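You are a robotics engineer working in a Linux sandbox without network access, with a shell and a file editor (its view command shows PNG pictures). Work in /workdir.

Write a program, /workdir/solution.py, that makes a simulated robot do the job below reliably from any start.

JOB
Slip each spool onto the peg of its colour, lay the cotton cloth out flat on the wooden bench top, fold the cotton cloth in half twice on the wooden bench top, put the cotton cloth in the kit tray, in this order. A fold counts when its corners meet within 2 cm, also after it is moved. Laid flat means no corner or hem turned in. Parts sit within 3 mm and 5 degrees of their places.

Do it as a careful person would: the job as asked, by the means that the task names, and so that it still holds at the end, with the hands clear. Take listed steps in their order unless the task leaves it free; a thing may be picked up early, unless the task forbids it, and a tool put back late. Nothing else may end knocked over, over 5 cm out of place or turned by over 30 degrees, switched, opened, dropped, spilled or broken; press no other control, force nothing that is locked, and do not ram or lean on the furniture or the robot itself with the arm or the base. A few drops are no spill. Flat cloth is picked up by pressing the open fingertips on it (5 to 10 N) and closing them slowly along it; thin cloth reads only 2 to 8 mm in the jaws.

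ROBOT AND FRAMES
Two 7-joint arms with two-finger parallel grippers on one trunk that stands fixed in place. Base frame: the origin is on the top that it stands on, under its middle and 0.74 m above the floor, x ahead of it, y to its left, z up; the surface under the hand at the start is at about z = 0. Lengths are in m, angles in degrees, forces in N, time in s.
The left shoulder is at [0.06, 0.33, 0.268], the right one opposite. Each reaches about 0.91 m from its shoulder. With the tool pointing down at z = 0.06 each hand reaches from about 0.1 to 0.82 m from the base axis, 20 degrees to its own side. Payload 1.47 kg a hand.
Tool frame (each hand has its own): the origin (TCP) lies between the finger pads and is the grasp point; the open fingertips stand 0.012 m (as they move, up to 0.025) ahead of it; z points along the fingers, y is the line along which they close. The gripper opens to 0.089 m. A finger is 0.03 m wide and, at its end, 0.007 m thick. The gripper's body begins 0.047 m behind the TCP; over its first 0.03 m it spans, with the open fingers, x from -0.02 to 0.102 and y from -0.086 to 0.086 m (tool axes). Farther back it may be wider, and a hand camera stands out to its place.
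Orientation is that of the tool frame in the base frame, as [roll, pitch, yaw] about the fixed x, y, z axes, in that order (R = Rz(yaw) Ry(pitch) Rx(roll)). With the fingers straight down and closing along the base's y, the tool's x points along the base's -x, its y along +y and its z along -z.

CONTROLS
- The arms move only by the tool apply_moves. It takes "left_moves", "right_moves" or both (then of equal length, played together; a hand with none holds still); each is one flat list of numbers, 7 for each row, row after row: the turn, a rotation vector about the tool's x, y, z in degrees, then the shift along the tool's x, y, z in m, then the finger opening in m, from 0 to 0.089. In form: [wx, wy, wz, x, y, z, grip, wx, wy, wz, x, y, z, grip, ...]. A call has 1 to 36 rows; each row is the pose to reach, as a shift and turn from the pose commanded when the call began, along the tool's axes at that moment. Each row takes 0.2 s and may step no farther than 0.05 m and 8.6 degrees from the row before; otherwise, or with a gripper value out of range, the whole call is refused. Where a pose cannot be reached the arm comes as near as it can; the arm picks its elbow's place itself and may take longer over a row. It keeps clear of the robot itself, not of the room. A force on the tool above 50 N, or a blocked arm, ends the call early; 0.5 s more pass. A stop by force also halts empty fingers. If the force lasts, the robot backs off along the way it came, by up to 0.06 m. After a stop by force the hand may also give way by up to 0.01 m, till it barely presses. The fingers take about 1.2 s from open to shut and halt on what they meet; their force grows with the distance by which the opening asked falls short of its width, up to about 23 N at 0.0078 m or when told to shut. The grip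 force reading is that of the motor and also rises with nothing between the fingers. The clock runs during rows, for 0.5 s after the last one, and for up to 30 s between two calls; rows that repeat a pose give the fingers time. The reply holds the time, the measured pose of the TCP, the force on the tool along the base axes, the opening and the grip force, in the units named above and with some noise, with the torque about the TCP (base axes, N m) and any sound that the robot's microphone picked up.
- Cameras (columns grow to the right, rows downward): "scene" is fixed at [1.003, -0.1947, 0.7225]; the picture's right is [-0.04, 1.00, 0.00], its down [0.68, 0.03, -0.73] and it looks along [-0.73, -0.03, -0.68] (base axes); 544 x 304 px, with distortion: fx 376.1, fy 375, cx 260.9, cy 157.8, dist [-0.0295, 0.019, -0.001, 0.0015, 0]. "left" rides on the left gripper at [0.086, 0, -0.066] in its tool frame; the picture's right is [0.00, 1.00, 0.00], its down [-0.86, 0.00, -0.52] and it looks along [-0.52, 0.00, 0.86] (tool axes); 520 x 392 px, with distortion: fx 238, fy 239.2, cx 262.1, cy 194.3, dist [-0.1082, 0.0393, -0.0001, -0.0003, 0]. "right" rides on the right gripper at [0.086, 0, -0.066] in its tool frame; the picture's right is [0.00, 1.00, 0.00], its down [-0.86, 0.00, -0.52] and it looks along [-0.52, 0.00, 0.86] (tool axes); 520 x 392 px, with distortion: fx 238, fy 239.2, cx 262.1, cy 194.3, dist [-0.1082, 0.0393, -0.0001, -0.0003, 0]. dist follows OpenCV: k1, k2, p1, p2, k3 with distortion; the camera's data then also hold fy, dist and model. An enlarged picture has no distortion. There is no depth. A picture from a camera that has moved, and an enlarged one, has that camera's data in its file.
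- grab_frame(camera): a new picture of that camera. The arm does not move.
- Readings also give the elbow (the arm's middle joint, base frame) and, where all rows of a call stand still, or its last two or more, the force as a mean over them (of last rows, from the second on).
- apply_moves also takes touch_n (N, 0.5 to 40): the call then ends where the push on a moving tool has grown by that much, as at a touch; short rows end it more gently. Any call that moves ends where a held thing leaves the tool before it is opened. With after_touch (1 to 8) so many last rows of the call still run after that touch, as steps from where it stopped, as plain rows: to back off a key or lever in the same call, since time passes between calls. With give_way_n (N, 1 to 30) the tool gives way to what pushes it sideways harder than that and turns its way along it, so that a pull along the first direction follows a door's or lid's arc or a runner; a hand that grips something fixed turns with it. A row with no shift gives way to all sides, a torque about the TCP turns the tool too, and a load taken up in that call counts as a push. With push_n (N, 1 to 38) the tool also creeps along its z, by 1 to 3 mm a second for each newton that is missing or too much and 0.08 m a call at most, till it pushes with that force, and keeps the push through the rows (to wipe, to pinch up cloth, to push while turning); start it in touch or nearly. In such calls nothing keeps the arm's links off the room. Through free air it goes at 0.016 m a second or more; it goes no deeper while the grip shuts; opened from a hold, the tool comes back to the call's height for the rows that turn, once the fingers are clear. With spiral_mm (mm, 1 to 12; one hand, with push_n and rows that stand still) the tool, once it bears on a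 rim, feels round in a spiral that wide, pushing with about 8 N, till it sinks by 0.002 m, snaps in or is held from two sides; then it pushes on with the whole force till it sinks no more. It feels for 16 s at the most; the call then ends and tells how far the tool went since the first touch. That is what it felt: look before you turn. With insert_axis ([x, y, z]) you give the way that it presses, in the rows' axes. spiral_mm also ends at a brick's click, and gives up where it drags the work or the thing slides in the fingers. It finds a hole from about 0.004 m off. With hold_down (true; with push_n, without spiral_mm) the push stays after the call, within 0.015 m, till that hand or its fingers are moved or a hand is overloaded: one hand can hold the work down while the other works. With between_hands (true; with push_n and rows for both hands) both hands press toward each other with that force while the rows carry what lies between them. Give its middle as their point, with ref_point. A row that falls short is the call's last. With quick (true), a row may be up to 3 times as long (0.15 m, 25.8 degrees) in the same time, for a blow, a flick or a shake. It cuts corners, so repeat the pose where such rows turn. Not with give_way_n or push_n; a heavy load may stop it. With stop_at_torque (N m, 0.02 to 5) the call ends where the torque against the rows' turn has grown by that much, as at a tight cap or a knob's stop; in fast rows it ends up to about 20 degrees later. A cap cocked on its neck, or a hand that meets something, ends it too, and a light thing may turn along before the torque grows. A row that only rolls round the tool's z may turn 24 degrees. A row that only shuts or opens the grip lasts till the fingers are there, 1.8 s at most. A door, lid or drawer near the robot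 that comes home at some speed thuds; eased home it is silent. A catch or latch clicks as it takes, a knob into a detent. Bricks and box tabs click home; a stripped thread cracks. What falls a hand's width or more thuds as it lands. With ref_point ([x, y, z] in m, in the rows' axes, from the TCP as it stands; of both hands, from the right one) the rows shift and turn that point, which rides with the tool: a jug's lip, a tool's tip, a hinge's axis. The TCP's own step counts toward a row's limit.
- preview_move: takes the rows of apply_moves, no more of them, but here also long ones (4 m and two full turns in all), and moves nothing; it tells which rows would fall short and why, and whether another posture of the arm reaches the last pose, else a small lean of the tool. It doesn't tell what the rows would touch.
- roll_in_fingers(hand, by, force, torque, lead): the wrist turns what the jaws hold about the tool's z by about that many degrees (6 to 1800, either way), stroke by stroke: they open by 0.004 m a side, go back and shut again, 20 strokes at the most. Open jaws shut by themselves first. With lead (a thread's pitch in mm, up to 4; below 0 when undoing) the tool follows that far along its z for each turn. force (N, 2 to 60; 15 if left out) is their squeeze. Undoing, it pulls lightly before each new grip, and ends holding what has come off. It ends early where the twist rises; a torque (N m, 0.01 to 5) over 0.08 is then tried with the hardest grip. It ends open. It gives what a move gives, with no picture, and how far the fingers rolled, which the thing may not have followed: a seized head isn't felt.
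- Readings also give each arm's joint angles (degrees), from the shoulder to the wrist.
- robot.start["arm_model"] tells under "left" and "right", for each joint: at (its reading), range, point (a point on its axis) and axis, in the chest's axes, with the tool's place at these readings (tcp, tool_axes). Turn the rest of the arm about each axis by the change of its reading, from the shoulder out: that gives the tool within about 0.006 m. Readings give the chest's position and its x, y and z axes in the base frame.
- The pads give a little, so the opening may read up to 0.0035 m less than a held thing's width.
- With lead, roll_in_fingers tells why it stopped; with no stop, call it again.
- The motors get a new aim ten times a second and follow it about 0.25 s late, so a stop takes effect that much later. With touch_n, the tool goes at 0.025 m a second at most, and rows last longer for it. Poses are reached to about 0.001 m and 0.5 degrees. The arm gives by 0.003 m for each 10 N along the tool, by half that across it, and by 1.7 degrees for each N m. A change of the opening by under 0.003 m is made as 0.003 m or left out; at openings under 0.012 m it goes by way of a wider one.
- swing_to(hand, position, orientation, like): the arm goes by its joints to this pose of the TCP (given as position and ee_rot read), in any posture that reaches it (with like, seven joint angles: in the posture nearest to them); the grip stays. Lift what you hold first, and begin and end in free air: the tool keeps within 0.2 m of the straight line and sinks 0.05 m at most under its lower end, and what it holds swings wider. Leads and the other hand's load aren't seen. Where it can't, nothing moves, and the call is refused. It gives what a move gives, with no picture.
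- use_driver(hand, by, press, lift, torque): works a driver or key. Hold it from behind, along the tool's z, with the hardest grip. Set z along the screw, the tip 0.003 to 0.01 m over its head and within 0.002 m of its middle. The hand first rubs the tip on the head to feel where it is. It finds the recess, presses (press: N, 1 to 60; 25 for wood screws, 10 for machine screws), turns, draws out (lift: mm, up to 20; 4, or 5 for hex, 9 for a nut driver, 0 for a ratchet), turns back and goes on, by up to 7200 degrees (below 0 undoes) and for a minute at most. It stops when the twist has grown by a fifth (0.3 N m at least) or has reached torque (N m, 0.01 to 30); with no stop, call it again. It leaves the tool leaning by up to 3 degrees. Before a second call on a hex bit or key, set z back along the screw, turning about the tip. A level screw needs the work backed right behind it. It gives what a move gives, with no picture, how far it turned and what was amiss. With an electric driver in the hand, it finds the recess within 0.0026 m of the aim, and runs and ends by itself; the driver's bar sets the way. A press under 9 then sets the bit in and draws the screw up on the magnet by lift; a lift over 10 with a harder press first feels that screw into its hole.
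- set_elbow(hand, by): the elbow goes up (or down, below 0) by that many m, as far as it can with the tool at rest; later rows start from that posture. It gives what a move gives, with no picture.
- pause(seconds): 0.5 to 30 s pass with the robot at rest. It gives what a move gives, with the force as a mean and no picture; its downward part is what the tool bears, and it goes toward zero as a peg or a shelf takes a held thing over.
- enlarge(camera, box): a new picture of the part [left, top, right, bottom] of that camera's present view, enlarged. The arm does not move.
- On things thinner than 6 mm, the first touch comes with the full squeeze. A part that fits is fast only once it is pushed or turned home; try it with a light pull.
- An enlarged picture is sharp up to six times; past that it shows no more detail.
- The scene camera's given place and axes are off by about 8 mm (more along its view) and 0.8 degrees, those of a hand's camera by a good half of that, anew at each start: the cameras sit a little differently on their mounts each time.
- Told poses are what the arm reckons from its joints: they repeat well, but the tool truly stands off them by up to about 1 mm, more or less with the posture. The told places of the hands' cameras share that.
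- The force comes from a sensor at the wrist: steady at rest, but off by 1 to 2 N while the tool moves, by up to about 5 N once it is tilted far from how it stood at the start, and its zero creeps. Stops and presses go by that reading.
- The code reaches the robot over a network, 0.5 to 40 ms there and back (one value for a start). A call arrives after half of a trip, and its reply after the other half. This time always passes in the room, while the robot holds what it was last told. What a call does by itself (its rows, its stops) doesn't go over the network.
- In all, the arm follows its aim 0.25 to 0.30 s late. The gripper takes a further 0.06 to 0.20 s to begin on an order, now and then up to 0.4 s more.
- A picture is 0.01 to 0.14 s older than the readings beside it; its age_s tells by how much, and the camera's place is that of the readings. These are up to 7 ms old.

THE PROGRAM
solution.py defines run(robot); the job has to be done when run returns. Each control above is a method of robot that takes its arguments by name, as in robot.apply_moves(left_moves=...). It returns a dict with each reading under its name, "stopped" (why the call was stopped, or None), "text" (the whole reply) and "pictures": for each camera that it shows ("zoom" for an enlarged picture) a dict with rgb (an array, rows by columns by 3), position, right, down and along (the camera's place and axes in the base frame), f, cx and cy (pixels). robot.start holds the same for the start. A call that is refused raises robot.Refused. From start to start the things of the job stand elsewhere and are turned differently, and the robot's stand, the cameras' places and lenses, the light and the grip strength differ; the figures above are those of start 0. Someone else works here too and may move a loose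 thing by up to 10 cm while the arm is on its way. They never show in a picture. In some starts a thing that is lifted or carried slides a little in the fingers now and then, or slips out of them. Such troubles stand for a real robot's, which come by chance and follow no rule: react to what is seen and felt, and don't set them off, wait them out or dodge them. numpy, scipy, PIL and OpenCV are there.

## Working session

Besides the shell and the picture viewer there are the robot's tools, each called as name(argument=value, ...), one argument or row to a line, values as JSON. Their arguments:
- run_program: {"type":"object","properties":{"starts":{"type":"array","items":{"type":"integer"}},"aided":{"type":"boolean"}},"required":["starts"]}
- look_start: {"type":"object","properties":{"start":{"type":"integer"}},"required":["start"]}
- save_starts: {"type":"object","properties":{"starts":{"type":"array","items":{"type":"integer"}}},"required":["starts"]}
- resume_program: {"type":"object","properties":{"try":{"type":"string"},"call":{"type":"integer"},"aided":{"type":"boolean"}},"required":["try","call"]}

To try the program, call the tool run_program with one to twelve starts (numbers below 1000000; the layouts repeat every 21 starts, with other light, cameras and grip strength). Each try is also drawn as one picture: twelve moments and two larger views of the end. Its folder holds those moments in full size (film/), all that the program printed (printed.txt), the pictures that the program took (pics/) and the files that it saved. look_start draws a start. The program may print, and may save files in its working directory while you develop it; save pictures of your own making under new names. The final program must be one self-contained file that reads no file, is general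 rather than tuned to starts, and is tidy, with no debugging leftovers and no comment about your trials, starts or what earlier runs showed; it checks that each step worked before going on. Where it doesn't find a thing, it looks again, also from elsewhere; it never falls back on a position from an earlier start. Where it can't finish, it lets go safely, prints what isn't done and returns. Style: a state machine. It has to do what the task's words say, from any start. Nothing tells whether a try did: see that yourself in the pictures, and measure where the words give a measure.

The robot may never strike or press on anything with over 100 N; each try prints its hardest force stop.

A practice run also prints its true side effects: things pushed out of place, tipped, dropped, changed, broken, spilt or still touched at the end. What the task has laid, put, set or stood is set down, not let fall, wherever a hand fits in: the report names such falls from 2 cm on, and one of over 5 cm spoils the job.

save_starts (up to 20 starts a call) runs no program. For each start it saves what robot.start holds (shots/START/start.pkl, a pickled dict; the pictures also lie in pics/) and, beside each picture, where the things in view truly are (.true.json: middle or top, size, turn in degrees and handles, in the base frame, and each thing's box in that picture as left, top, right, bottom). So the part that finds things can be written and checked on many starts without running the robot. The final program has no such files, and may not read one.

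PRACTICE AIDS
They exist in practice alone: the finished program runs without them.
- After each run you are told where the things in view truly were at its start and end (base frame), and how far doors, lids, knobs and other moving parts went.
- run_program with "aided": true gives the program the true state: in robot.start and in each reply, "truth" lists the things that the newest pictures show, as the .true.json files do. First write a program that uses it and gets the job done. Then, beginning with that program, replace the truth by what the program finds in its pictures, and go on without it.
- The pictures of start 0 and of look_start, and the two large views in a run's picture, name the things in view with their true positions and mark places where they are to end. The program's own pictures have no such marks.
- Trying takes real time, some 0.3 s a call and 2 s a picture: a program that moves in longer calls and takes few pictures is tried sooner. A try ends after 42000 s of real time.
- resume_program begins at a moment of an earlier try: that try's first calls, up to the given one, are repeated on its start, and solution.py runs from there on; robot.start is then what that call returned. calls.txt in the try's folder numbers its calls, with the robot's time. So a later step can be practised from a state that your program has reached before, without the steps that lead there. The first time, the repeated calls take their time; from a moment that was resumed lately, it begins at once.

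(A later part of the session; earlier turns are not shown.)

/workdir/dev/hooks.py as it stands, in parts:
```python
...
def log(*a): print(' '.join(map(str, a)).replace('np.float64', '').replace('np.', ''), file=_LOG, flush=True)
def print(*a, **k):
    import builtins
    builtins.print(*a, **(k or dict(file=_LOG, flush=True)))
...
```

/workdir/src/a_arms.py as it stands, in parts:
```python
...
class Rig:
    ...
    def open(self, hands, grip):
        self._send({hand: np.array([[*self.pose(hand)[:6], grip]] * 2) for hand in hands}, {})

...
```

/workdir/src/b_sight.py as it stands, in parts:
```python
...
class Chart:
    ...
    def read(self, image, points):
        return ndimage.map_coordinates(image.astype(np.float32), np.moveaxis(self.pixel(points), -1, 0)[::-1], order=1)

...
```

```bash
cd /workdir; sed -n 328,402p src/a_arms.py; cat dev/build.sh; cat dev/hooks.py
```

```text
            rows = {hand: own[done:] for hand, own in rows.items()}
        return None

    def _send(self, rows, options):
        moves = {}
        for hand, own in rows.items():
            rot, here, flat = self.axes(hand), self.position(hand), []
            for row in own:
                flat += [*Rotation.from_matrix(rot.T @ tool_axes(*row[3:6])).as_rotvec(degrees=True),
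                         *(rot.T @ (row[:3] - here)), np.clip(row[6], 0, OPEN)]
            moves[hand + '_moves'] = [round(float(x), 5) for x in flat]
        stopped = self.call('apply_moves', **moves, **options)['stopped']
        for hand, own in rows.items():
            self.grip[hand] = min(self.width(hand), OPEN) if stopped and own[-1][6] > 0.01 else own[-1][6]
        if not stopped and 'push_n' not in options and any(dist(self.position(hand), own[-1][:3]) > 0.015 for hand, own in rows.items()):
            return 'the arm fell short'
        return stopped

    def go(self, ways, **options):
        stopped = self.move(ways, **options)
        if stopped:
            raise Trouble(stopped)

    def open(self, hands, grip):
        self._send({hand: np.array([[*self.pose(hand)[:6], grip]] * 2) for hand in hands}, {})

    def posture(self, hand, pose):
        """Joints for the pose with the elbow up, or None."""
        arm = self.arm[hand]
        wrist = pose[:3] - Arm.LENGTH * tool_axes(*pose[3:6])[:, 2]
        azimuth = arm.azimuth(wrist)
        q = [-SIDE[hand] * azimuth, -15, 0, 125, 0, 65, 0]
        for share in np.linspace(1, 0, 1 + int(np.linalg.norm(pose[4:6]) / 25), endpoint=False)[::-1]:
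            rot = tool_axes(azimuth + 180, *(share * pose[4:6]))
            q = arm.inverse(q, wrist + Arm.LENGTH * rot[:, 2], rot, steps=25, free=np.arange(7) != 2)
            if q is None:
                return None
        q[6] = wrap(q[6] + SIDE[hand] * (pose[3] - azimuth - 180))
        return q if np.all(arm.excess(q) < 0) else None

    def gap_in(self, state):
        return self.gap({h: self.arm[h].balls(q, pose[6]) for h, (pose, q) in state.items()})

    def stance(self, ways, spare=0.0):
        """The state with the hands at these waypoints and the elbows up, or None if that is not safe."""
        for recline in (29, 21, 12) if any(way.get('ease') for way in ways.values()) else (29,):
            state = self.state()
            for hand, way in ways.items():
                pose = self.pose_at(hand, way, recline)
                state[hand] = pose, self.posture(hand, pose)
            if all(q is not None for _, q in state.values()) and self.gap_in(state) >= spare:
                return state
        return None

    def _swung(self, swings, state):
        """The state after these swings, given as (hand, pose, joints), or None if one of them is not safe."""
        state = dict(state)
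        least = min(0.0, self.gap_in(state) - 0.004)
        for hand, pose, last in swings:
            if any(hand == other and np.abs(last - q).max() < 4 for other, q in self.barred):
                return None
            first = state[hand][1]
            for share in np.linspace(0.1, 1, 10):
                state[hand] = pose, first + share * (last - first)
                if self.gap_in(state) < least:
                    return None
        return state

    def swing(self, hand, pose, q):
        """Returns whether the robot found a way there; where it did not, it is not asked again."""
        orientation = Rotation.from_matrix(tool_axes(*pose[3:6])).as_euler('xyz', degrees=True)
        try:
            reply = self.call('swing_to', hand=hand, position=pose[:3].tolist(), orientation=orientation.tolist(), like=q.tolist())
        except Trouble:
            self.barred.append((hand, q))
#!/bin/bash
# build.sh        -> dev/try.py (with hooks) ; build.sh dev -> solution.py with hooks ; build.sh final -> solution.py without
cd /workdir; cat src/*.py dev/hooks.py $2 > dev/try.py
[ "$1" = dev ] && cp dev/try.py solution.py
[ "$1" = final ] && cat src/*.py > solution.py
true


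# ---- development hooks (not part of the final program)
import os, pickle, time, traceback
START = int(os.getcwd().split('start')[-1].split('_')[0])
_LOG = open('log.txt', 'w')
def log(*a): print(' '.join(map(str, a)).replace('np.float64', '').replace('np.', ''), file=_LOG, flush=True)
def print(*a, **k):
    import builtins
    builtins.print(*a, **(k or dict(file=_LOG, flush=True)))
def mm(x): return np.round(np.asarray(x, float) * 1000).astype(int).tolist()
class Dev: t = 0; n = 0; truth = None; t0 = time.time(); tag = ''; job = None; why = None; cloth = None
def tcloth(): return Dev.cloth
def tspread():
    c = np.array(Dev.cloth['own_corners']); d = sorted(dist(a, b) for i, a in enumerate(c) for b in c[:i]); return mm([d[1], d[-1]])
def show(tag=''):
    c = tcloth()
    if c: log('TRUE', tag, 'call', Dev.n, mm(c['own_corners']), 'open', c['lies_open'], 'top', c['top_z'], 'spread', tspread())
_call = Rig.call
def _logged(self, control, **kw):
    r = _call(self, control, **kw)
    Dev.n += 1
    if r.get('truth'):
        Dev.truth = r['truth']; Dev.cloth = next((t for t in Dev.truth if 'cloth' in t['name'] and 'own_corners' in t), Dev.cloth)
    if 'left_position' in r and not r.get('pictures'):
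        opt = ' '.join(f'{k}={v}' for k, v in kw.items() if k not in ('left_moves', 'right_moves', 'like', 'position', 'orientation', 'hand', 'insert_axis'))
        Dev.t = r['time_s']
        for h in HANDS:
            if h + '_moves' in kw or kw.get('hand') == h:
                log(f"  [{Dev.n}] t={r['time_s']} {h[0]}{' swing' * (control == 'swing_to')} p={self.position(h).round(4).tolist()} o={[round(x) for x in self.pose(h)[3:6]]} F={r[h+'_force']} w={self.width(h)} gf={r[h+'_gripper_force']} j={[round(x) for x in self.joints(h)]} {opt} {'STOP '+r['stopped'][:110] if r['stopped'] else ''}")
        if 'spiral_mm' in kw: log('   TEXT', r.get('text', '')[-300:].replace('\n', ' '))
    return r
Rig.call = _logged
_view = Eyes._view
def _view2(self, hand, picture):
    v = _view(self, hand, picture)
    if type(self.rig.robot).__name__ != 'Fake' or os.environ.get('KEEP'):
        pickle.dump(dict(pic=picture, cam=hand, truth=Dev.truth, wood=v.wood, fix=self.fix[hand], r={k: x for k, x in self.rig.now.items() if k not in ('pictures', 'truth', 'text', 'arm_model')}), open(f"k{Dev.n:03d}_{Dev.tag}_{hand}.pkl", 'wb'))
    return v
Eyes._view = _view2
def explain(rig,balls):
    R=Arm.RADII; out={}
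    D=spatial.distance.cdist(balls['left'],balls['right'])-R[:,None]-R; out['arms%s'%(tuple(int(i) for i in np.unravel_index(D.argmin(),D.shape)),)]=D.min()
    out['rack']=(np.linalg.norm(np.maximum(balls['right'][:,:2]-[rig.RACK_FRONT,rig.right_edge-0.015],0),axis=1)-R).min()
    for h,own in balls.items():
        h=h[0]; out[h+'wall']=(own[:,0]-R).min()-rig.REAR_LIMIT
        out[h+'bench']=(np.linalg.norm(np.maximum(own[Arm.PALM,::2]-[rig.front,0],0),axis=1)-R[Arm.PALM]).min()
        out[h+'sway']=rig.ELBOW_SWAY-abs((own[5,:2]-own[2,:2])@perp(unit(own[11,:2]-own[2,:2])))
        D=spatial.distance.cdist(own,rig.things[:,:3])-R[:,None]-rig.things[:,3]; i,j=np.unravel_index(D.argmin(),D.shape); out[f"{h}{i}{'pole' if j<len(Rig.POLE) else 'spool' if j>=len(rig.things)-4 else 'rim'}"]=D.min()
        out[h+'self']=(np.linalg.norm(own[Arm.HAND,None]-own[:3],axis=2)-R[Arm.HAND,None]-R[:3]).min()+0.015
    k=min(out,key=out.get); return f'{k}{out[k]*1000:.0f}'
class Lazy:
    def __init__(s, *a): s.a = a
    def __repr__(s): return explain(*s.a)
_inv, _gap = Arm.inverse, Rig.gap
def _inv2(self, q, position, rot, **k):
    r = _inv(self, q, position, rot, **k)
    if r is None: Dev.why = f'IK{self.hand[0]}{mm(position)}{np.round(q).astype(int).tolist()}'.replace(' ', '')
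    return r
def _gap2(self, balls):
    v = _gap(self, balls)
    if v < 0:
        Dev.why = Lazy(self, dict(balls))
    return v
Arm.inverse, Rig.gap = _inv2, _gap2
def _state(name):
    f = getattr(Job, name)
    def g(self):
        Dev.job = self; Dev.tag = name + (str(self.folds) if name == 'inspect' else ''); c0 = time.process_time()
        log('STATE', name, 't', Dev.t, 'real', round(time.time() - Dev.t0))
        if name in globals().get('STOP_AT', ()) or time.time() - Dev.t0 > globals().get('MAX_REAL', 5400): return 'end'
        try:
            r = f(self)
        except Trouble as e:
            log('TROUBLE', e, [f'{x.name}:{x.lineno}' for x in traceback.extract_tb(e.__traceback__)[1:]], Dev.why); show('trouble'); raise
        except Exception:
            log('CRASH', traceback.format_exc()); raise
        if name == 'survey':
            p = self.place; log('SURVEY', 'front', mm(self.rig.front), 'right', mm(self.rig.right_edge), 'tray', mm(p.tray.centre), 'cloth', mm(p.cloth_at), {h: (mm(x[:3]), np.degrees(x[3:]).round(2).tolist()) for h, x in p.eyes.fix.items()})
        if name == 'mount_spools': log('SPOOLS', [(mm(t['centre']), t['tilt']) for t in Dev.truth or [] if 'spool' in t['name']], 'filled', self.place.tray.filled, 'pegs', mm(list(self.place.tray.pegs.values())))
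        if name == 'feel_edge': log('FRONT', round(self.rig.front, 4))
        if name == 'inspect':
            c = self.cloth; fr = c.frame()
            log('SEEN', Dev.tag, 'area', round(c.area / SIZE ** 2, 3), 'cut', int(c.cut.sum()), fr and ('corners', mm(fr[0]), 'sides', mm(np.linalg.norm(fr[0] - np.roll(fr[0], 1, 0), axis=1)), 'gaps', mm(fr[1])), '->', r); show(Dev.tag)
        if time.process_time() - c0 > 5: log('  cpu', round(time.process_time() - c0))
        return r
    setattr(Job, name, g)
for _n in Job.LIMITS: _state(_n)
def _trace(cls, name, say):
    f = getattr(cls, name)
    def g(self, *a, **k):
        try: r = f(self, *a, **k)
        except Trouble: log(name.upper(), 'failed', say(self, None, *a, **k)); raise
        log(name.upper(), say(self, r, *a, **k)); return r
    setattr(cls, name, g)
_w = lambda s: [(s.rig.width(h), s.rig.now[h + '_gripper_force']) for h in HANDS]
_trace(Fingers, 'pinch', lambda s, r, ways, d: ({h: (mm(w['tip'][:2]), round(w['yaw']), np.round(w['lean']).tolist()) for h, w in ways.items()}, _w(s)))
_trace(Spreading, 'lay_by', lambda s, r, facing, ends: (r, facing, [(mm(ends[h].place), getattr(Dev, 'worths', {}).get(id(ends[h]), 0)) for h in HANDS], mm(s.place.cloth_at) if r else str(Dev.why)))
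_trace(Spreading, 'draw', lambda s, r, c, f, t: (r, mm(c.place), round(c.clean, 2), mm(t)))
_trace(Brink, 'clamp', lambda s, r, front, *a: (r, {h: mm(x) for h, x in front.items()}, _w(s)) if r is not False else (r, Dev.why))
_trace(Folding, 'first', lambda s, r, *a: mm(s.place.cloth_at))
_trace(Stowing, 'stow', lambda s, r, *a: (mm(s.place.tray.bay), round(bearing(s.place.tray.along)), s.rig.pose('left')[3:6].round().tolist()))
_trace(Spools, 'slip_on', lambda s, r, peg, tilt: (r, np.round(peg * 1000, 1).tolist(), tilt, round(s.height(), 4)))
_share = hanging_depth
def hanging_depth(view, left, right):
    v = _share(view, left, right); log('HANG', round(v, 3), 'span', mm(dist(left, right))); show('hang')
    pickle.dump(dict(pic=view.picture, cam='scene', truth=Dev.truth, wood=view.wood, tips=(left, right), r={}), open(f'k{Dev.n:03d}_hang_scene.pkl', 'wb')); return v
_choices = Spreading.choices
def _choices2(self, cloth):
    r = _choices(self, cloth); Dev.worths = {}
    for k, (w, a, b) in enumerate(r): Dev.worths[id(a)] = Dev.worths[id(b)] = f"{'fresh' if a.jaws < 0.045 else '#'}{k}:{w:.1f}"
    log('CHOICES', 'stale', self.stale, [(round(float(w), 1), mm(a.place), mm(b.place)) for w, a, b in r[:4]]); return r
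Spreading.choices = _choices2
_trace(Spools, 'stand_up', lambda s, r, view, colour: (colour, [(mm(t['centre']), t['tilt'], t['yaw']) for t in Dev.truth or [] if 'spool' in t['name']]))
_trace(Spools, 'take_toppled', lambda s, r, spot, axis: (r, mm(spot), round(axis), s.rig.pose(s.hand)[3:6].round().tolist(), [(mm(t['centre']), t['tilt'], t['yaw']) for t in Dev.truth or [] if 'spool' in t['name'] and t['tilt'] > 5]))
_carry = Fingers.carry
def _carry2(self, ways):
    _carry(self, ways)
    if Dev.tag in ('fold_twice', 'stow') and len(ways['left']) == 2 and max(map(self.rig.width, HANDS)) > 0.005 and type(self.rig.robot).__name__ != 'Fake':
        self.place.eyes.wide(max(HANDS, key=self.rig.width))
Fingers.carry = _carry2
```

```bash
cd /workdir; ls dev; cat dev/e38.py | head -120
```

```text
a_arms_old.txt
b_sight_old.txt
build.sh
comp.py
corner.py
dry.py
dryall.sh
e1.py
e10.py
e11.py
e12.py
e13.py
e14.py
e15.py
e16.py
e17.py
e18.py
e19.py
e2.py
e20.py
e21.py
e22.py
e23.py
e24.py
e25.py
e26.py
e3.py
e38.py
e4.py
e5.py
e6.py
e7.py
e8.py
e9.py
edges.py
fake.py
fake_old.py
flat.py
geo.py
hang.py
hang1.py
hang2.py
hem2.py
hemdata.py
hemfit.py
hemshow.py
hooks.py
hooks_old.py
kin.py
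kinO.py
kinS.py
kinT.py
kinU.py
kinV.py
l0.py
land.py
lay.py
lays.py
lib0.py
lib12.py
m1.png
m2.png
mid.py
mont.py
nospools.py
notch.py
off.py
offs.py
over.py
resume.py
search2.py
search3.py
seq.py
sheet.py
spr.py
spr2.py
spr3.py
stats.py
stopafter.py
sum.py
t1.py
t2.py
t3.py
t4.py
t5.py
t6.py
t_cal.py
tags.py
top.py
topple.py
trace.py
try.py
v.png
v1.png
vis.py
why.py
why2.py
world.py
x.py
zc.py

MAX_REAL = 3700
PATH_A = list(Folding.TURN_OVER)
PATH_B = PATH_A[:5] + [(0.56, 0.162), (0.7, 0.138), (0.82, 0.108), (0.94, 0.056), (1, 0.0195)]
def snap(self, tag, hands=('right',)):
    for h in hands: self.place.eyes.wide(h)
    show('MID ' + tag)
def _fold_twice(self):
    fo, rig = self.folding, self.rig; rear, front = self.ends
    n = Dev.trial = getattr(Dev, 'trial', 0) + 1
    name = 'AB'[(START + n) % 2]; Folding.TURN_OVER = PATH_A if name == 'A' else PATH_B
    trial = n <= 2 and time.time() - Dev.t0 < 2300
    for path, release in fo.turn_overs(rear, front):
        if self.brink.clamp(front, path, release):
            log('TRIAL', n, name, 'rear', {h: mm(x) for h, x in rear.items()})
            snap(self, f'{name} clamp')
            for a, b in ((0, 4), (4, 6), (6, 7), (7, 8), (8, 9), (9, 10)) if trial else ((0, 8), (8, 10)):
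                self.fingers.carry({h: path[h][a:b] for h in HANDS})
                snap(self, f'{name} k={Folding.TURN_OVER[b - 1][0]}', HANDS if b in (8, 9) else ('right',))
            if not trial:
                rig.move(release); self.place.cloth_at = middle_of(rear) + [SIZE / 4, 0]; self.folds = 2
                return None
            hover, enter, shut = self.brink.stages(front)
            tips = self.brink.tips(front); last = {h: np.array(path[h][-1]['p'][:2]) - np.array(path[h][0]['p'][:2]) + tips[h] for h in HANDS}
            back = [sideways({h: tips[h] + k * (last[h] - tips[h]) for h in HANDS}, z, tilt=52 + 12 * np.sin(np.pi * k) - 4 * k, roll=180 * k, toe=6 * (1 - k), grip=0.0, step=0.025)
                    for k, z in ((0.94, 0.04), (0.82, 0.075), (0.65, 0.12), (0.5, 0.16), (0.35, 0.145), (0.2, 0.105), (0.06, 0.045), (0.003, 0.012))]
            back = in_turn(*back)
            self.fingers.carry(back if rig.can(back) else {h: path[h][-2::-1] for h in HANDS})
            rig.move({h: [dict(grip=0.03), dict(enter[h][0], step=0.012), hover[h]] for h in HANDS})
            return 'inspect'
    raise Trouble('there is no way to make the second fold')
Job.fold_twice = _fold_twice
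_state('fold_twice')
```

```bash
cd /workdir; ls runs | grep -E '^0(3[5-9]|4)' | tr '\n' ' '; ls runs/037_start65 | head -20; for d in runs/03[5-7]_* runs/040_*; do python3 - $d <<'E'
import sys,re
d=sys.argv[1]
try: L=open(d+'/log.txt').read().split('\n')
except: sys.exit()
out=[];last=None;st=None
for l in L:
    if l.startswith('STATE'): 
        s=l.split()[1]
        if s!='inspect': st=s
    if l.startswith('TRUE inspect') and st in('fold_twice','turn_round','bring_out','stow'):
        m=re.search(r'top (\S+) spread \[(\d+), (\d+)\]',l)
        if int(m[3])<80: out.append(f"{st[:4]}:{m[3]}/{int(float(m[1])*1000)}")
if out: print(d[5:],*out)
E
done
```

```text
035_start24 035_start26 035_start27 035_start29 035_start31 035_start32 035_start34 035_start35 035_start37 035_start39 035_start40 035_start62 036_start42 036_start43 036_start44 036_start45 036_start46 036_start47 036_start49 036_start50 036_start51 036_start54 036_start57 036_start59 037_start63 037_start64 037_start65 037_start66 037_start67 037_start68 037_start70 037_start72 037_start73 037_start75 037_start78 037_start80 040_start101 040_start103 040_start62 040_start85 040_start88 040_start91 040_start92 040_start93 040_start94 040_start96 040_start97 040_start98 calls.txt
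film.png
k003_survey_left.pkl
k004_survey_right.pkl
k007_survey_left.pkl
k008_survey_right.pkl
k011_survey_left.pkl
k012_survey_right.pkl
k014_survey_left.pkl
k015_survey_right.pkl
k017_mount_spools_left.pkl
k021_mount_spools_left.pkl
k026_mount_spools_left.pkl
k032_mount_spools_left.pkl
k037_mount_spools_left.pkl
k043_mount_spools_left.pkl
k048_mount_spools_left.pkl
k054_mount_spools_left.pkl
k059_mount_spools_left.pkl
k065_mount_spools_left.pkl
035_start27 fold:10/15 turn:12/15 brin:18/15 stow:10/29
035_start31 fold:8/19 turn:7/15 brin:14/16 stow:20/21
035_start34 fold:14/17 turn:12/16 brin:18/14 stow:8/21
035_start35 fold:8/17 turn:4/16 brin:4/16 stow:7/21
035_start37 fold:10/15 turn:11/15 brin:10/15 stow:12/38
035_start39 fold:11/17 turn:14/16 brin:19/16 stow:12/20
035_start40 fold:10/18 turn:9/17 brin:10/17 stow:10/24
035_start62 fold:23/19 turn:21/19 brin:21/19 stow:18/24
036_start42 fold:17/16 turn:17/14 brin:20/14 stow:7/21
036_start43 fold:7/14 turn:7/14 brin:15/14 stow:17/25
036_start49 fold:11/27 turn:12/23 brin:16/23 stow:11/21
036_start50 fold:10/21 turn:10/15 brin:10/16 stow:8/23
036_start54 fold:8/18 turn:7/17 brin:7/17 stow:8/22
037_start64 fold:26/18 turn:24/16 brin:24/16 stow:26/22
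037_start65 fold:12/19 turn:8/18 brin:9/18 stow:9/21
037_start66 fold:13/28 turn:21/26 brin:21/26
037_start67 fold:15/20 turn:10/18 brin:10/16 stow:12/24
037_start72 fold:24/18 turn:19/19 brin:19/19 stow:21/24
037_start73 fold:13/23 turn:7/14 brin:12/14 stow:13/21
037_start75 fold:26/19 turn:22/19 brin:21/19 stow:25/31
037_start78 fold:11/18 turn:8/18 brin:8/18 stow:4/24
037_start80 fold:7/16 turn:7/14 brin:8/14 stow:4/21
040_start101 fold:9/15 turn:9/15 brin:10/15 stow:7/33
040_start91 fold:8/29 turn:13/30 brin:17/30 stow:12/37
040_start92 fold:11/16 turn:12/15 brin:12/15 stow:12/33
040_start93 fold:7/15 turn:9/14 brin:14/14 stow:14/32
040_start94 fold:9/18 turn:8/14 brin:11/14 stow:20/37
040_start96 fold:9/21 turn:8/21 brin:9/21 stow:8/30
040_start97 fold:7/21 turn:7/21 brin:9/21 stow:6/37
```

```bash
cd /workdir; for d in 037_start65 037_start78 040_start92 040_start97 040_start101; do echo == $d; awk '/^STATE stow/{p=1} p{print} /^STATE finish/{p=0}' runs/$d/log.txt | grep -v swing | cut -c1-190 | sed -e 's/ gf=.*j=/ j=/' | grep -A14 -m1 '^CLAMP' ; awk '/^STATE stow/{p=1} p{print}' runs/$d/log.txt | grep -E '^(SEEN|TRUE)' | cut -c1-220; done
```

```text
== 037_start65
CLAMP (True, {'right': [645, -146], 'left': [644, 28]}, [(0.0031, 27.8), (0.0031, 27.7)])
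  [192] t=388.0 l p=[0.5451, 0.298, 0.2548] o=[-144, -3, -46] F=[0.2, -3.6, -1.0] w=0.0028 j=[-20, 11, 5, 106, 42, 83, 8]  
  [192] t=388.0 r p=[0.5438, 0.1421, 0.2499] o=[156, -14, 48] F=[0.3, 3.4, -0.5] w=0.0031 j=[23, 31, 11, 84, 50, 60, 31]  
  [193] t=389.7 l p=[0.5717, 0.4176, 0.2576] o=[-145, -4, -46] F=[-0.3, -4.9, -0.8] w=0.0028 j=[-28, 26, 1, 84, 37, 97, 3]  
  [193] t=389.7 r p=[0.5629, 0.2611, 0.2547] o=[155, -13, 48] F=[0.7, 4.6, -0.5] w=0.0031 j=[34, 52, 11, 52, 42, 60, 48]  
  [194] t=395.9 l p=[0.3828, 0.4372, 0.0422] o=[175, -4, -46] F=[-0.2, -6.3, -0.2] w=0.0028 j=[-37, 21, -1, 130, 35, 69, -68]  
  [194] t=395.9 r p=[0.3693, 0.2864, 0.0497] o=[175, 3, 24] F=[0.7, 5.8, -0.4] w=0.0031 j=[64, 43, -2, 94, 26, 22, 46]  
  [195] t=399.1 l p=[0.386, 0.4672, 0.1356] o=[175, -4, -45] F=[0.3, 0.2, -0.1] w=0.018 j=[-39, 11, -3, 124, 30, 83, -62]  
  [195] t=399.1 r p=[0.3667, 0.2569, 0.1396] o=[174, 2, 23] F=[0.1, -0.2, -1.0] w=0.018 j=[65, 29, -5, 100, 22, 31, 50]  
STOW ([464, 350], -5, [175.0, -4.0, -45.0])
STATE inspect t 399.1 real 2546
  [196] t=400.0 l p=[0.3862, 0.4669, 0.1596] o=[175, -4, -45] F=[0.6, 0.0, -0.2] w=0.018 j=[-39, 9, -4, 123, 30, 86, -60]  
  [197] t=400.7 r p=[0.3674, 0.2569, 0.1588] o=[174, 2, 23] F=[0.4, -0.4, -0.5] w=0.018 j=[66, 28, -6, 99, 21, 34, 51]  
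  [200] t=407.6 l p=[0.431, 0.3496, 0.2891] o=[180, 11, 0] F=[0.6, 0.1, -0.6] w=0.0887 j=[-3, -30, 0, 138, 1, 61, -4]  
  [200] t=407.6 r p=[0.4783, -0.367, 0.2708] o=[175, 0, 0] F=[0.0, -0.4, -0.5] w=0.0887 j=[-5, -11, 0, 122, 0, 70, 0]  
SEEN inspect2 area 0.252 cut 0 ('corners', [[531, 253], [550, 435], [372, 446], [357, 270]], 'sides', [175, 183, 179, 176], 'gaps', [1, 2, 2, 1]) -> finish
TRUE inspect2 call 202 [[376, 443, 9], [373, 443, 8], [372, 443, 7], [380, 443, 10]] open 0.26 top 0.021 spread [3, 9]
== 037_start78
CLAMP (False, lwall-8)
CLAMP (False, lwall-20)
CLAMP (False, lwall-63)
  [315] t=587.3 l p=[0.6175, 0.0217, 0.0883] o=[-6, -6, -52] F=[-0.4, -1.1, -0.3] w=0.0796 j=[13, 41, 3, 94, 64, 58, 146]  
  [315] t=587.3 r p=[0.6168, -0.2249, 0.0883] o=[6, -6, 52] F=[0.2, 0.6, -0.1] w=0.08 j=[-7, 38, 0, 96, 54, 72, 137]  
  [316] t=589.5 l p=[0.593, -0.0398, 0.0052] o=[-6, -5, -52] F=[-0.4, -1.1, -0.2] w=0.0796 j=[17, 50, 7, 92, 70, 48, 141]  
  [316] t=589.5 r p=[0.5929, -0.1634, 0.0056] o=[6, -6, 52] F=[0.3, 0.5, 0.2] w=0.08 j=[-3, 44, 4, 101, 60, 61, 131]  
  [317] t=592.4 l p=[0.592, -0.0186, 0.0186] o=[-6, -5, -52] F=[-0.5, -2.5, 2.4] w=0.0037 j=[15, 47, 6, 95, 70, 50, 140]  
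  [317] t=592.4 r p=[0.5919, -0.1833, 0.0211] o=[6, -6, 52] F=[-0.8, 3.0, 5.8] w=0.0032 j=[-4, 42, 3, 102, 59, 64, 131]  
CLAMP (True, {'right': [593, -188], 'left': [594, -15]}, [(0.0037, 21.4), (0.0032, 21.3)])
  [318] t=600.1 l p=[0.2542, 0.2842, 0.2515] o=[-108, -18, -57] F=[0.8, -5.8, -0.1] w=0.0032 j=[-14, -26, -18, 149, 31, 102, 38]  
  [318] t=600.1 r p=[0.2818, 0.1315, 0.2476] o=[122, -26, 42] F=[-0.8, 5.2, 0.2] w=0.0032 j=[12, 0, 36, 125, 61, 57, 70]  
  [319] t=601.1 l p=[0.2317, 0.3183, 0.2523] o=[-107, -17, -58] F=[1.4, -7.7, 0.4] w=0.0032 j=[-17, -27, -23, 149, 25, 106, 36]  
  [319] t=601.1 r p=[0.2641, 0.1642, 0.2562] o=[123, -27, 42] F=[-1.3, 6.9, -0.1] w=0.0032 j=[15, 2, 38, 122, 61, 54, 72]  
  [320] t=607.2 l p=[0.4054, 0.3635, 0.0437] o=[13, 10, -43] F=[1.9, -4.7, -0.2] w=0.0032 j=[-15, 11, -13, 145, 58, 57, 118]  
SEEN inspect2 area 0.247 cut 0 ('corners', [[455, 198], [420, 370], [249, 337], [288, 158]], 'sides', [172, 175, 174, 184], 'gaps', [3, 2, 2, 2]) -> finish
TRUE inspect2 call 328 [[424, 367, 8], [422, 367, 9], [423, 366, 10], [421, 366, 7]] open 0.25 top 0.024 spread [2, 4]
== 040_start92
CLAMP (True, {'right': [642, -141], 'left': [648, 32]}, [(0.0036, 20.7), (0.0032, 20.3)])
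  [225] t=412.0 l p=[0.4794, 0.2455, 0.2578] o=[-156, -9, -33] F=[-1.9, -3.9, -1.4] w=0.0032 j=[-15, -2, 10, 117, 32, 80, 9]  
  [225] t=412.0 r p=[0.4445, 0.1169, 0.2601] o=[125, 7, 23] F=[1.0, 7.0, -0.6] w=0.0036 j=[24, 8, 24, 111, 12, 41, 94]  
  [226] t=413.8 l p=[0.4758, 0.3416, 0.2614] o=[-162, -13, -32] F=[-3.0, -5.2, -1.6] w=0.0032 j=[-20, 4, 4, 108, 26, 90, -4]  
  [226] t=413.8 r p=[0.4252, 0.2154, 0.2622] o=[118, 9, 22] F=[2.3, 8.3, -0.5] w=0.0036 j=[36, 20, 22, 96, -3, 42, 119]  
  [227] t=420.1 l p=[0.2995, 0.4162, 0.0447] o=[158, -13, -31] F=[-2.3, -2.2, -1.4] w=0.0032 j=[-28, 3, -5, 149, 22, 58, -72]  
  [227] t=420.1 r p=[0.247, 0.2837, 0.0479] o=[158, 9, 22] F=[1.3, 5.0, -0.4] w=0.0032 j=[60, 36, 12, 108, -30, 15, 119]  
  [228] t=423.1 l p=[0.3111, 0.4429, 0.1379] o=[158, -12, -31] F=[-0.4, 1.6, -1.6] w=0.018 j=[-30, -7, -8, 141, 16, 76, -67]  
  [228] t=423.1 r p=[0.2362, 0.2565, 0.1381] o=[158, 9, 21] F=[-0.2, 1.1, -0.2] w=0.0184 j=[54, 22, 20, 114, -22, 24, 112]  
STOW ([356, 315], 158, [158.0, -12.0, -31.0])
STATE inspect t 423.1 real 2726
  [229] t=423.9 l p=[0.3117, 0.4432, 0.159] o=[158, -12, -31] F=[-0.4, 1.8, -1.7] w=0.018 j=[-30, -9, -8, 139, 16, 79, -66]  
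  [230] t=424.7 r p=[0.2367, 0.2564, 0.1597] o=[158, 9, 21] F=[-0.1, 1.1, 0.0] w=0.0184 j=[53, 20, 21, 114, -20, 26, 110]  
  [233] t=431.0 l p=[0.3888, 0.3152, 0.3063] o=[-180, -1, 0] F=[0.1, 0.0, -0.2] w=0.0884 j=[2, -29, 0, 131, 0, 79, 3]  
  [233] t=431.0 r p=[0.4786, -0.3664, 0.27] o=[175, 0, 0] F=[0.6, 0.6, -0.3] w=0.0887 j=[-3, -11, -2, 121, 0, 70, 1]  
SEEN inspect2 area 0.232 cut 0 ('corners', [[359, 204], [442, 369], [288, 439], [222, 277]], 'sides', [156, 185, 169, 175], 'gaps', [3, 4, 2, 1]) -> finish
TRUE inspect2 call 235 [[293, 437, 9], [298, 433, 9], [292, 435, 7], [297, 426, 11]] open 0.24 top 0.033 spread [6, 12]
== 040_start97
CLAMP (False, arms(15, 23)10)
CLAMP (False, arms(3, 16)-82)
CLAMP (False, arms(15, 23)10)
CLAMP (False, arms(3, 16)-66)
CLAMP (False, arms(15, 23)4)
CLAMP (False, arms(3, 16)-82)
CLAMP (False, arms(15, 23)5)
CLAMP (False, arms(3, 16)-66)
  [238] t=413.9 l p=[0.6674, 0.0811, 0.0886] o=[-6, -6, -52] F=[0.0, 0.7, 0.4] w=0.0796 j=[4, 48, 5, 82, 56, 64, 149]  
  [238] t=413.9 r p=[0.668, -0.1639, 0.0885] o=[6, -6, 52] F=[-0.4, 0.6, -0.4] w=0.08 j=[5, 47, -8, 81, 61, 75, 143]  
  [239] t=416.1 l p=[0.6424, 0.0206, 0.0048] o=[-6, -6, -52] F=[0.0, 0.7, 0.4] w=0.0796 j=[9, 55, 8, 83, 61, 54, 144]  
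  [239] t=416.1 r p=[0.642, -0.1027, 0.0046] o=[6, -5, 52] F=[-0.3, 0.5, -0.2] w=0.08 j=[11, 52, -6, 87, 67, 65, 137]  
  [240] t=419.3 l p=[0.642, 0.0409, 0.0217] o=[-6, -5, -52] F=[-0.6, -0.8, 5.2] w=0.0036 j=[7, 52, 8, 86, 61, 56, 143]  
  [240] t=419.3 r p=[0.6431, -0.1229, 0.0227] o=[6, -6, 52] F=[-2.1, 2.8, 6.4] w=0.0032 j=[9, 51, -7, 87, 66, 68, 137]  
CLAMP (True, {'right': [645, -128], 'left': [644, 45]}, [(0.0036, 24.9), (0.0032, 24.9)])
SEEN inspect2 area 0.228 cut 0 ('corners', [[348, 214], [458, 359], [330, 451], [221, 310]], 'sides', [160, 182, 158, 178], 'gaps', [1, 2, 1, 3]) -> finish
TRUE inspect2 call 247 [[332, 451, 9], [335, 449, 11], [334, 446, 7], [335, 446, 8]] open 0.24 top 0.037 spread [4, 6]
== 040_start101
CLAMP (True, {'right': [645, -143], 'left': [645, 31]}, [(0.0032, 28.0), (0.0032, 28.0)])
  [239] t=431.2 l p=[0.4393, 0.2522, 0.2555] o=[-138, 1, -46] F=[0.2, -4.6, -0.5] w=0.0032 j=[-18, -13, 4, 134, 47, 77, 9]  
  [239] t=431.2 r p=[0.4458, 0.1147, 0.2592] o=[141, -1, 24] F=[-0.9, 5.2, 0.2] w=0.0032 j=[25, 11, 20, 106, 18, 49, 73]  
  [240] t=433.0 l p=[0.4201, 0.3534, 0.2573] o=[-138, 1, -46] F=[-0.1, -6.2, -0.3] w=0.0032 j=[-24, -9, -5, 129, 39, 86, 1]  
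  [240] t=433.0 r p=[0.4243, 0.214, 0.2634] o=[142, -1, 24] F=[-0.6, 6.2, -0.1] w=0.0032 j=[34, 23, 22, 90, 9, 50, 86]  
  [241] t=439.2 l p=[0.2308, 0.3496, 0.0429] o=[-178, 2, -46] F=[0.2, -2.6, 0.0] w=0.0032 j=[-29, -7, -17, 168, 36, 59, -72]  
  [241] t=439.2 r p=[0.2371, 0.2, 0.046] o=[-178, -1, 23] F=[0.1, 3.0, 0.7] w=0.0032 j=[46, 27, 24, 128, -2, 6, 65]  
  [242] t=441.8 l p=[0.2301, 0.3769, 0.1349] o=[-177, 2, -46] F=[-0.2, -0.4, -0.3] w=0.018 j=[-36, -25, -17, 162, 23, 79, -59]  
  [242] t=441.8 r p=[0.2385, 0.1723, 0.1378] o=[-178, -1, 23] F=[-0.4, 0.8, 0.4] w=0.018 j=[31, 10, 38, 132, 10, 19, 57]  
STOW ([321, 276], 92, [-177.0, 2.0, -46.0])
STATE inspect t 441.8 real 2829
  [243] t=442.8 l p=[0.23, 0.3765, 0.1598] o=[-178, 2, -46] F=[0.0, -0.2, -0.4] w=0.018 j=[-37, -29, -17, 160, 22, 84, -56]  
  [244] t=443.8 r p=[0.2385, 0.172, 0.16] o=[-178, -1, 23] F=[-0.1, 0.7, 0.5] w=0.018 j=[30, 7, 40, 131, 13, 23, 55]  
  [248] t=454.7 l p=[0.1978, 0.2754, 0.2712] o=[180, 29, -1] F=[-0.1, -0.1, 0.0] w=0.0888 j=[79, -102, 1, 167, -29, 106, 68]  
  [248] t=454.7 r p=[0.4786, -0.3675, 0.2705] o=[175, 0, 0] F=[-0.3, 0.6, -0.1] w=0.0888 j=[-7, -11, 2, 122, 0, 69, 0]  
SEEN inspect2 area 0.234 cut 0 ('corners', [[384, 175], [391, 355], [221, 358], [226, 178]], 'sides', [158, 180, 171, 180], 'gaps', [2, 3, 5, 5]) -> finish
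TRUE inspect2 call 250 [[223, 355, 11], [222, 351, 11], [225, 353, 7], [222, 349, 8]] open 0.24 top 0.033 spread [4, 7]
```

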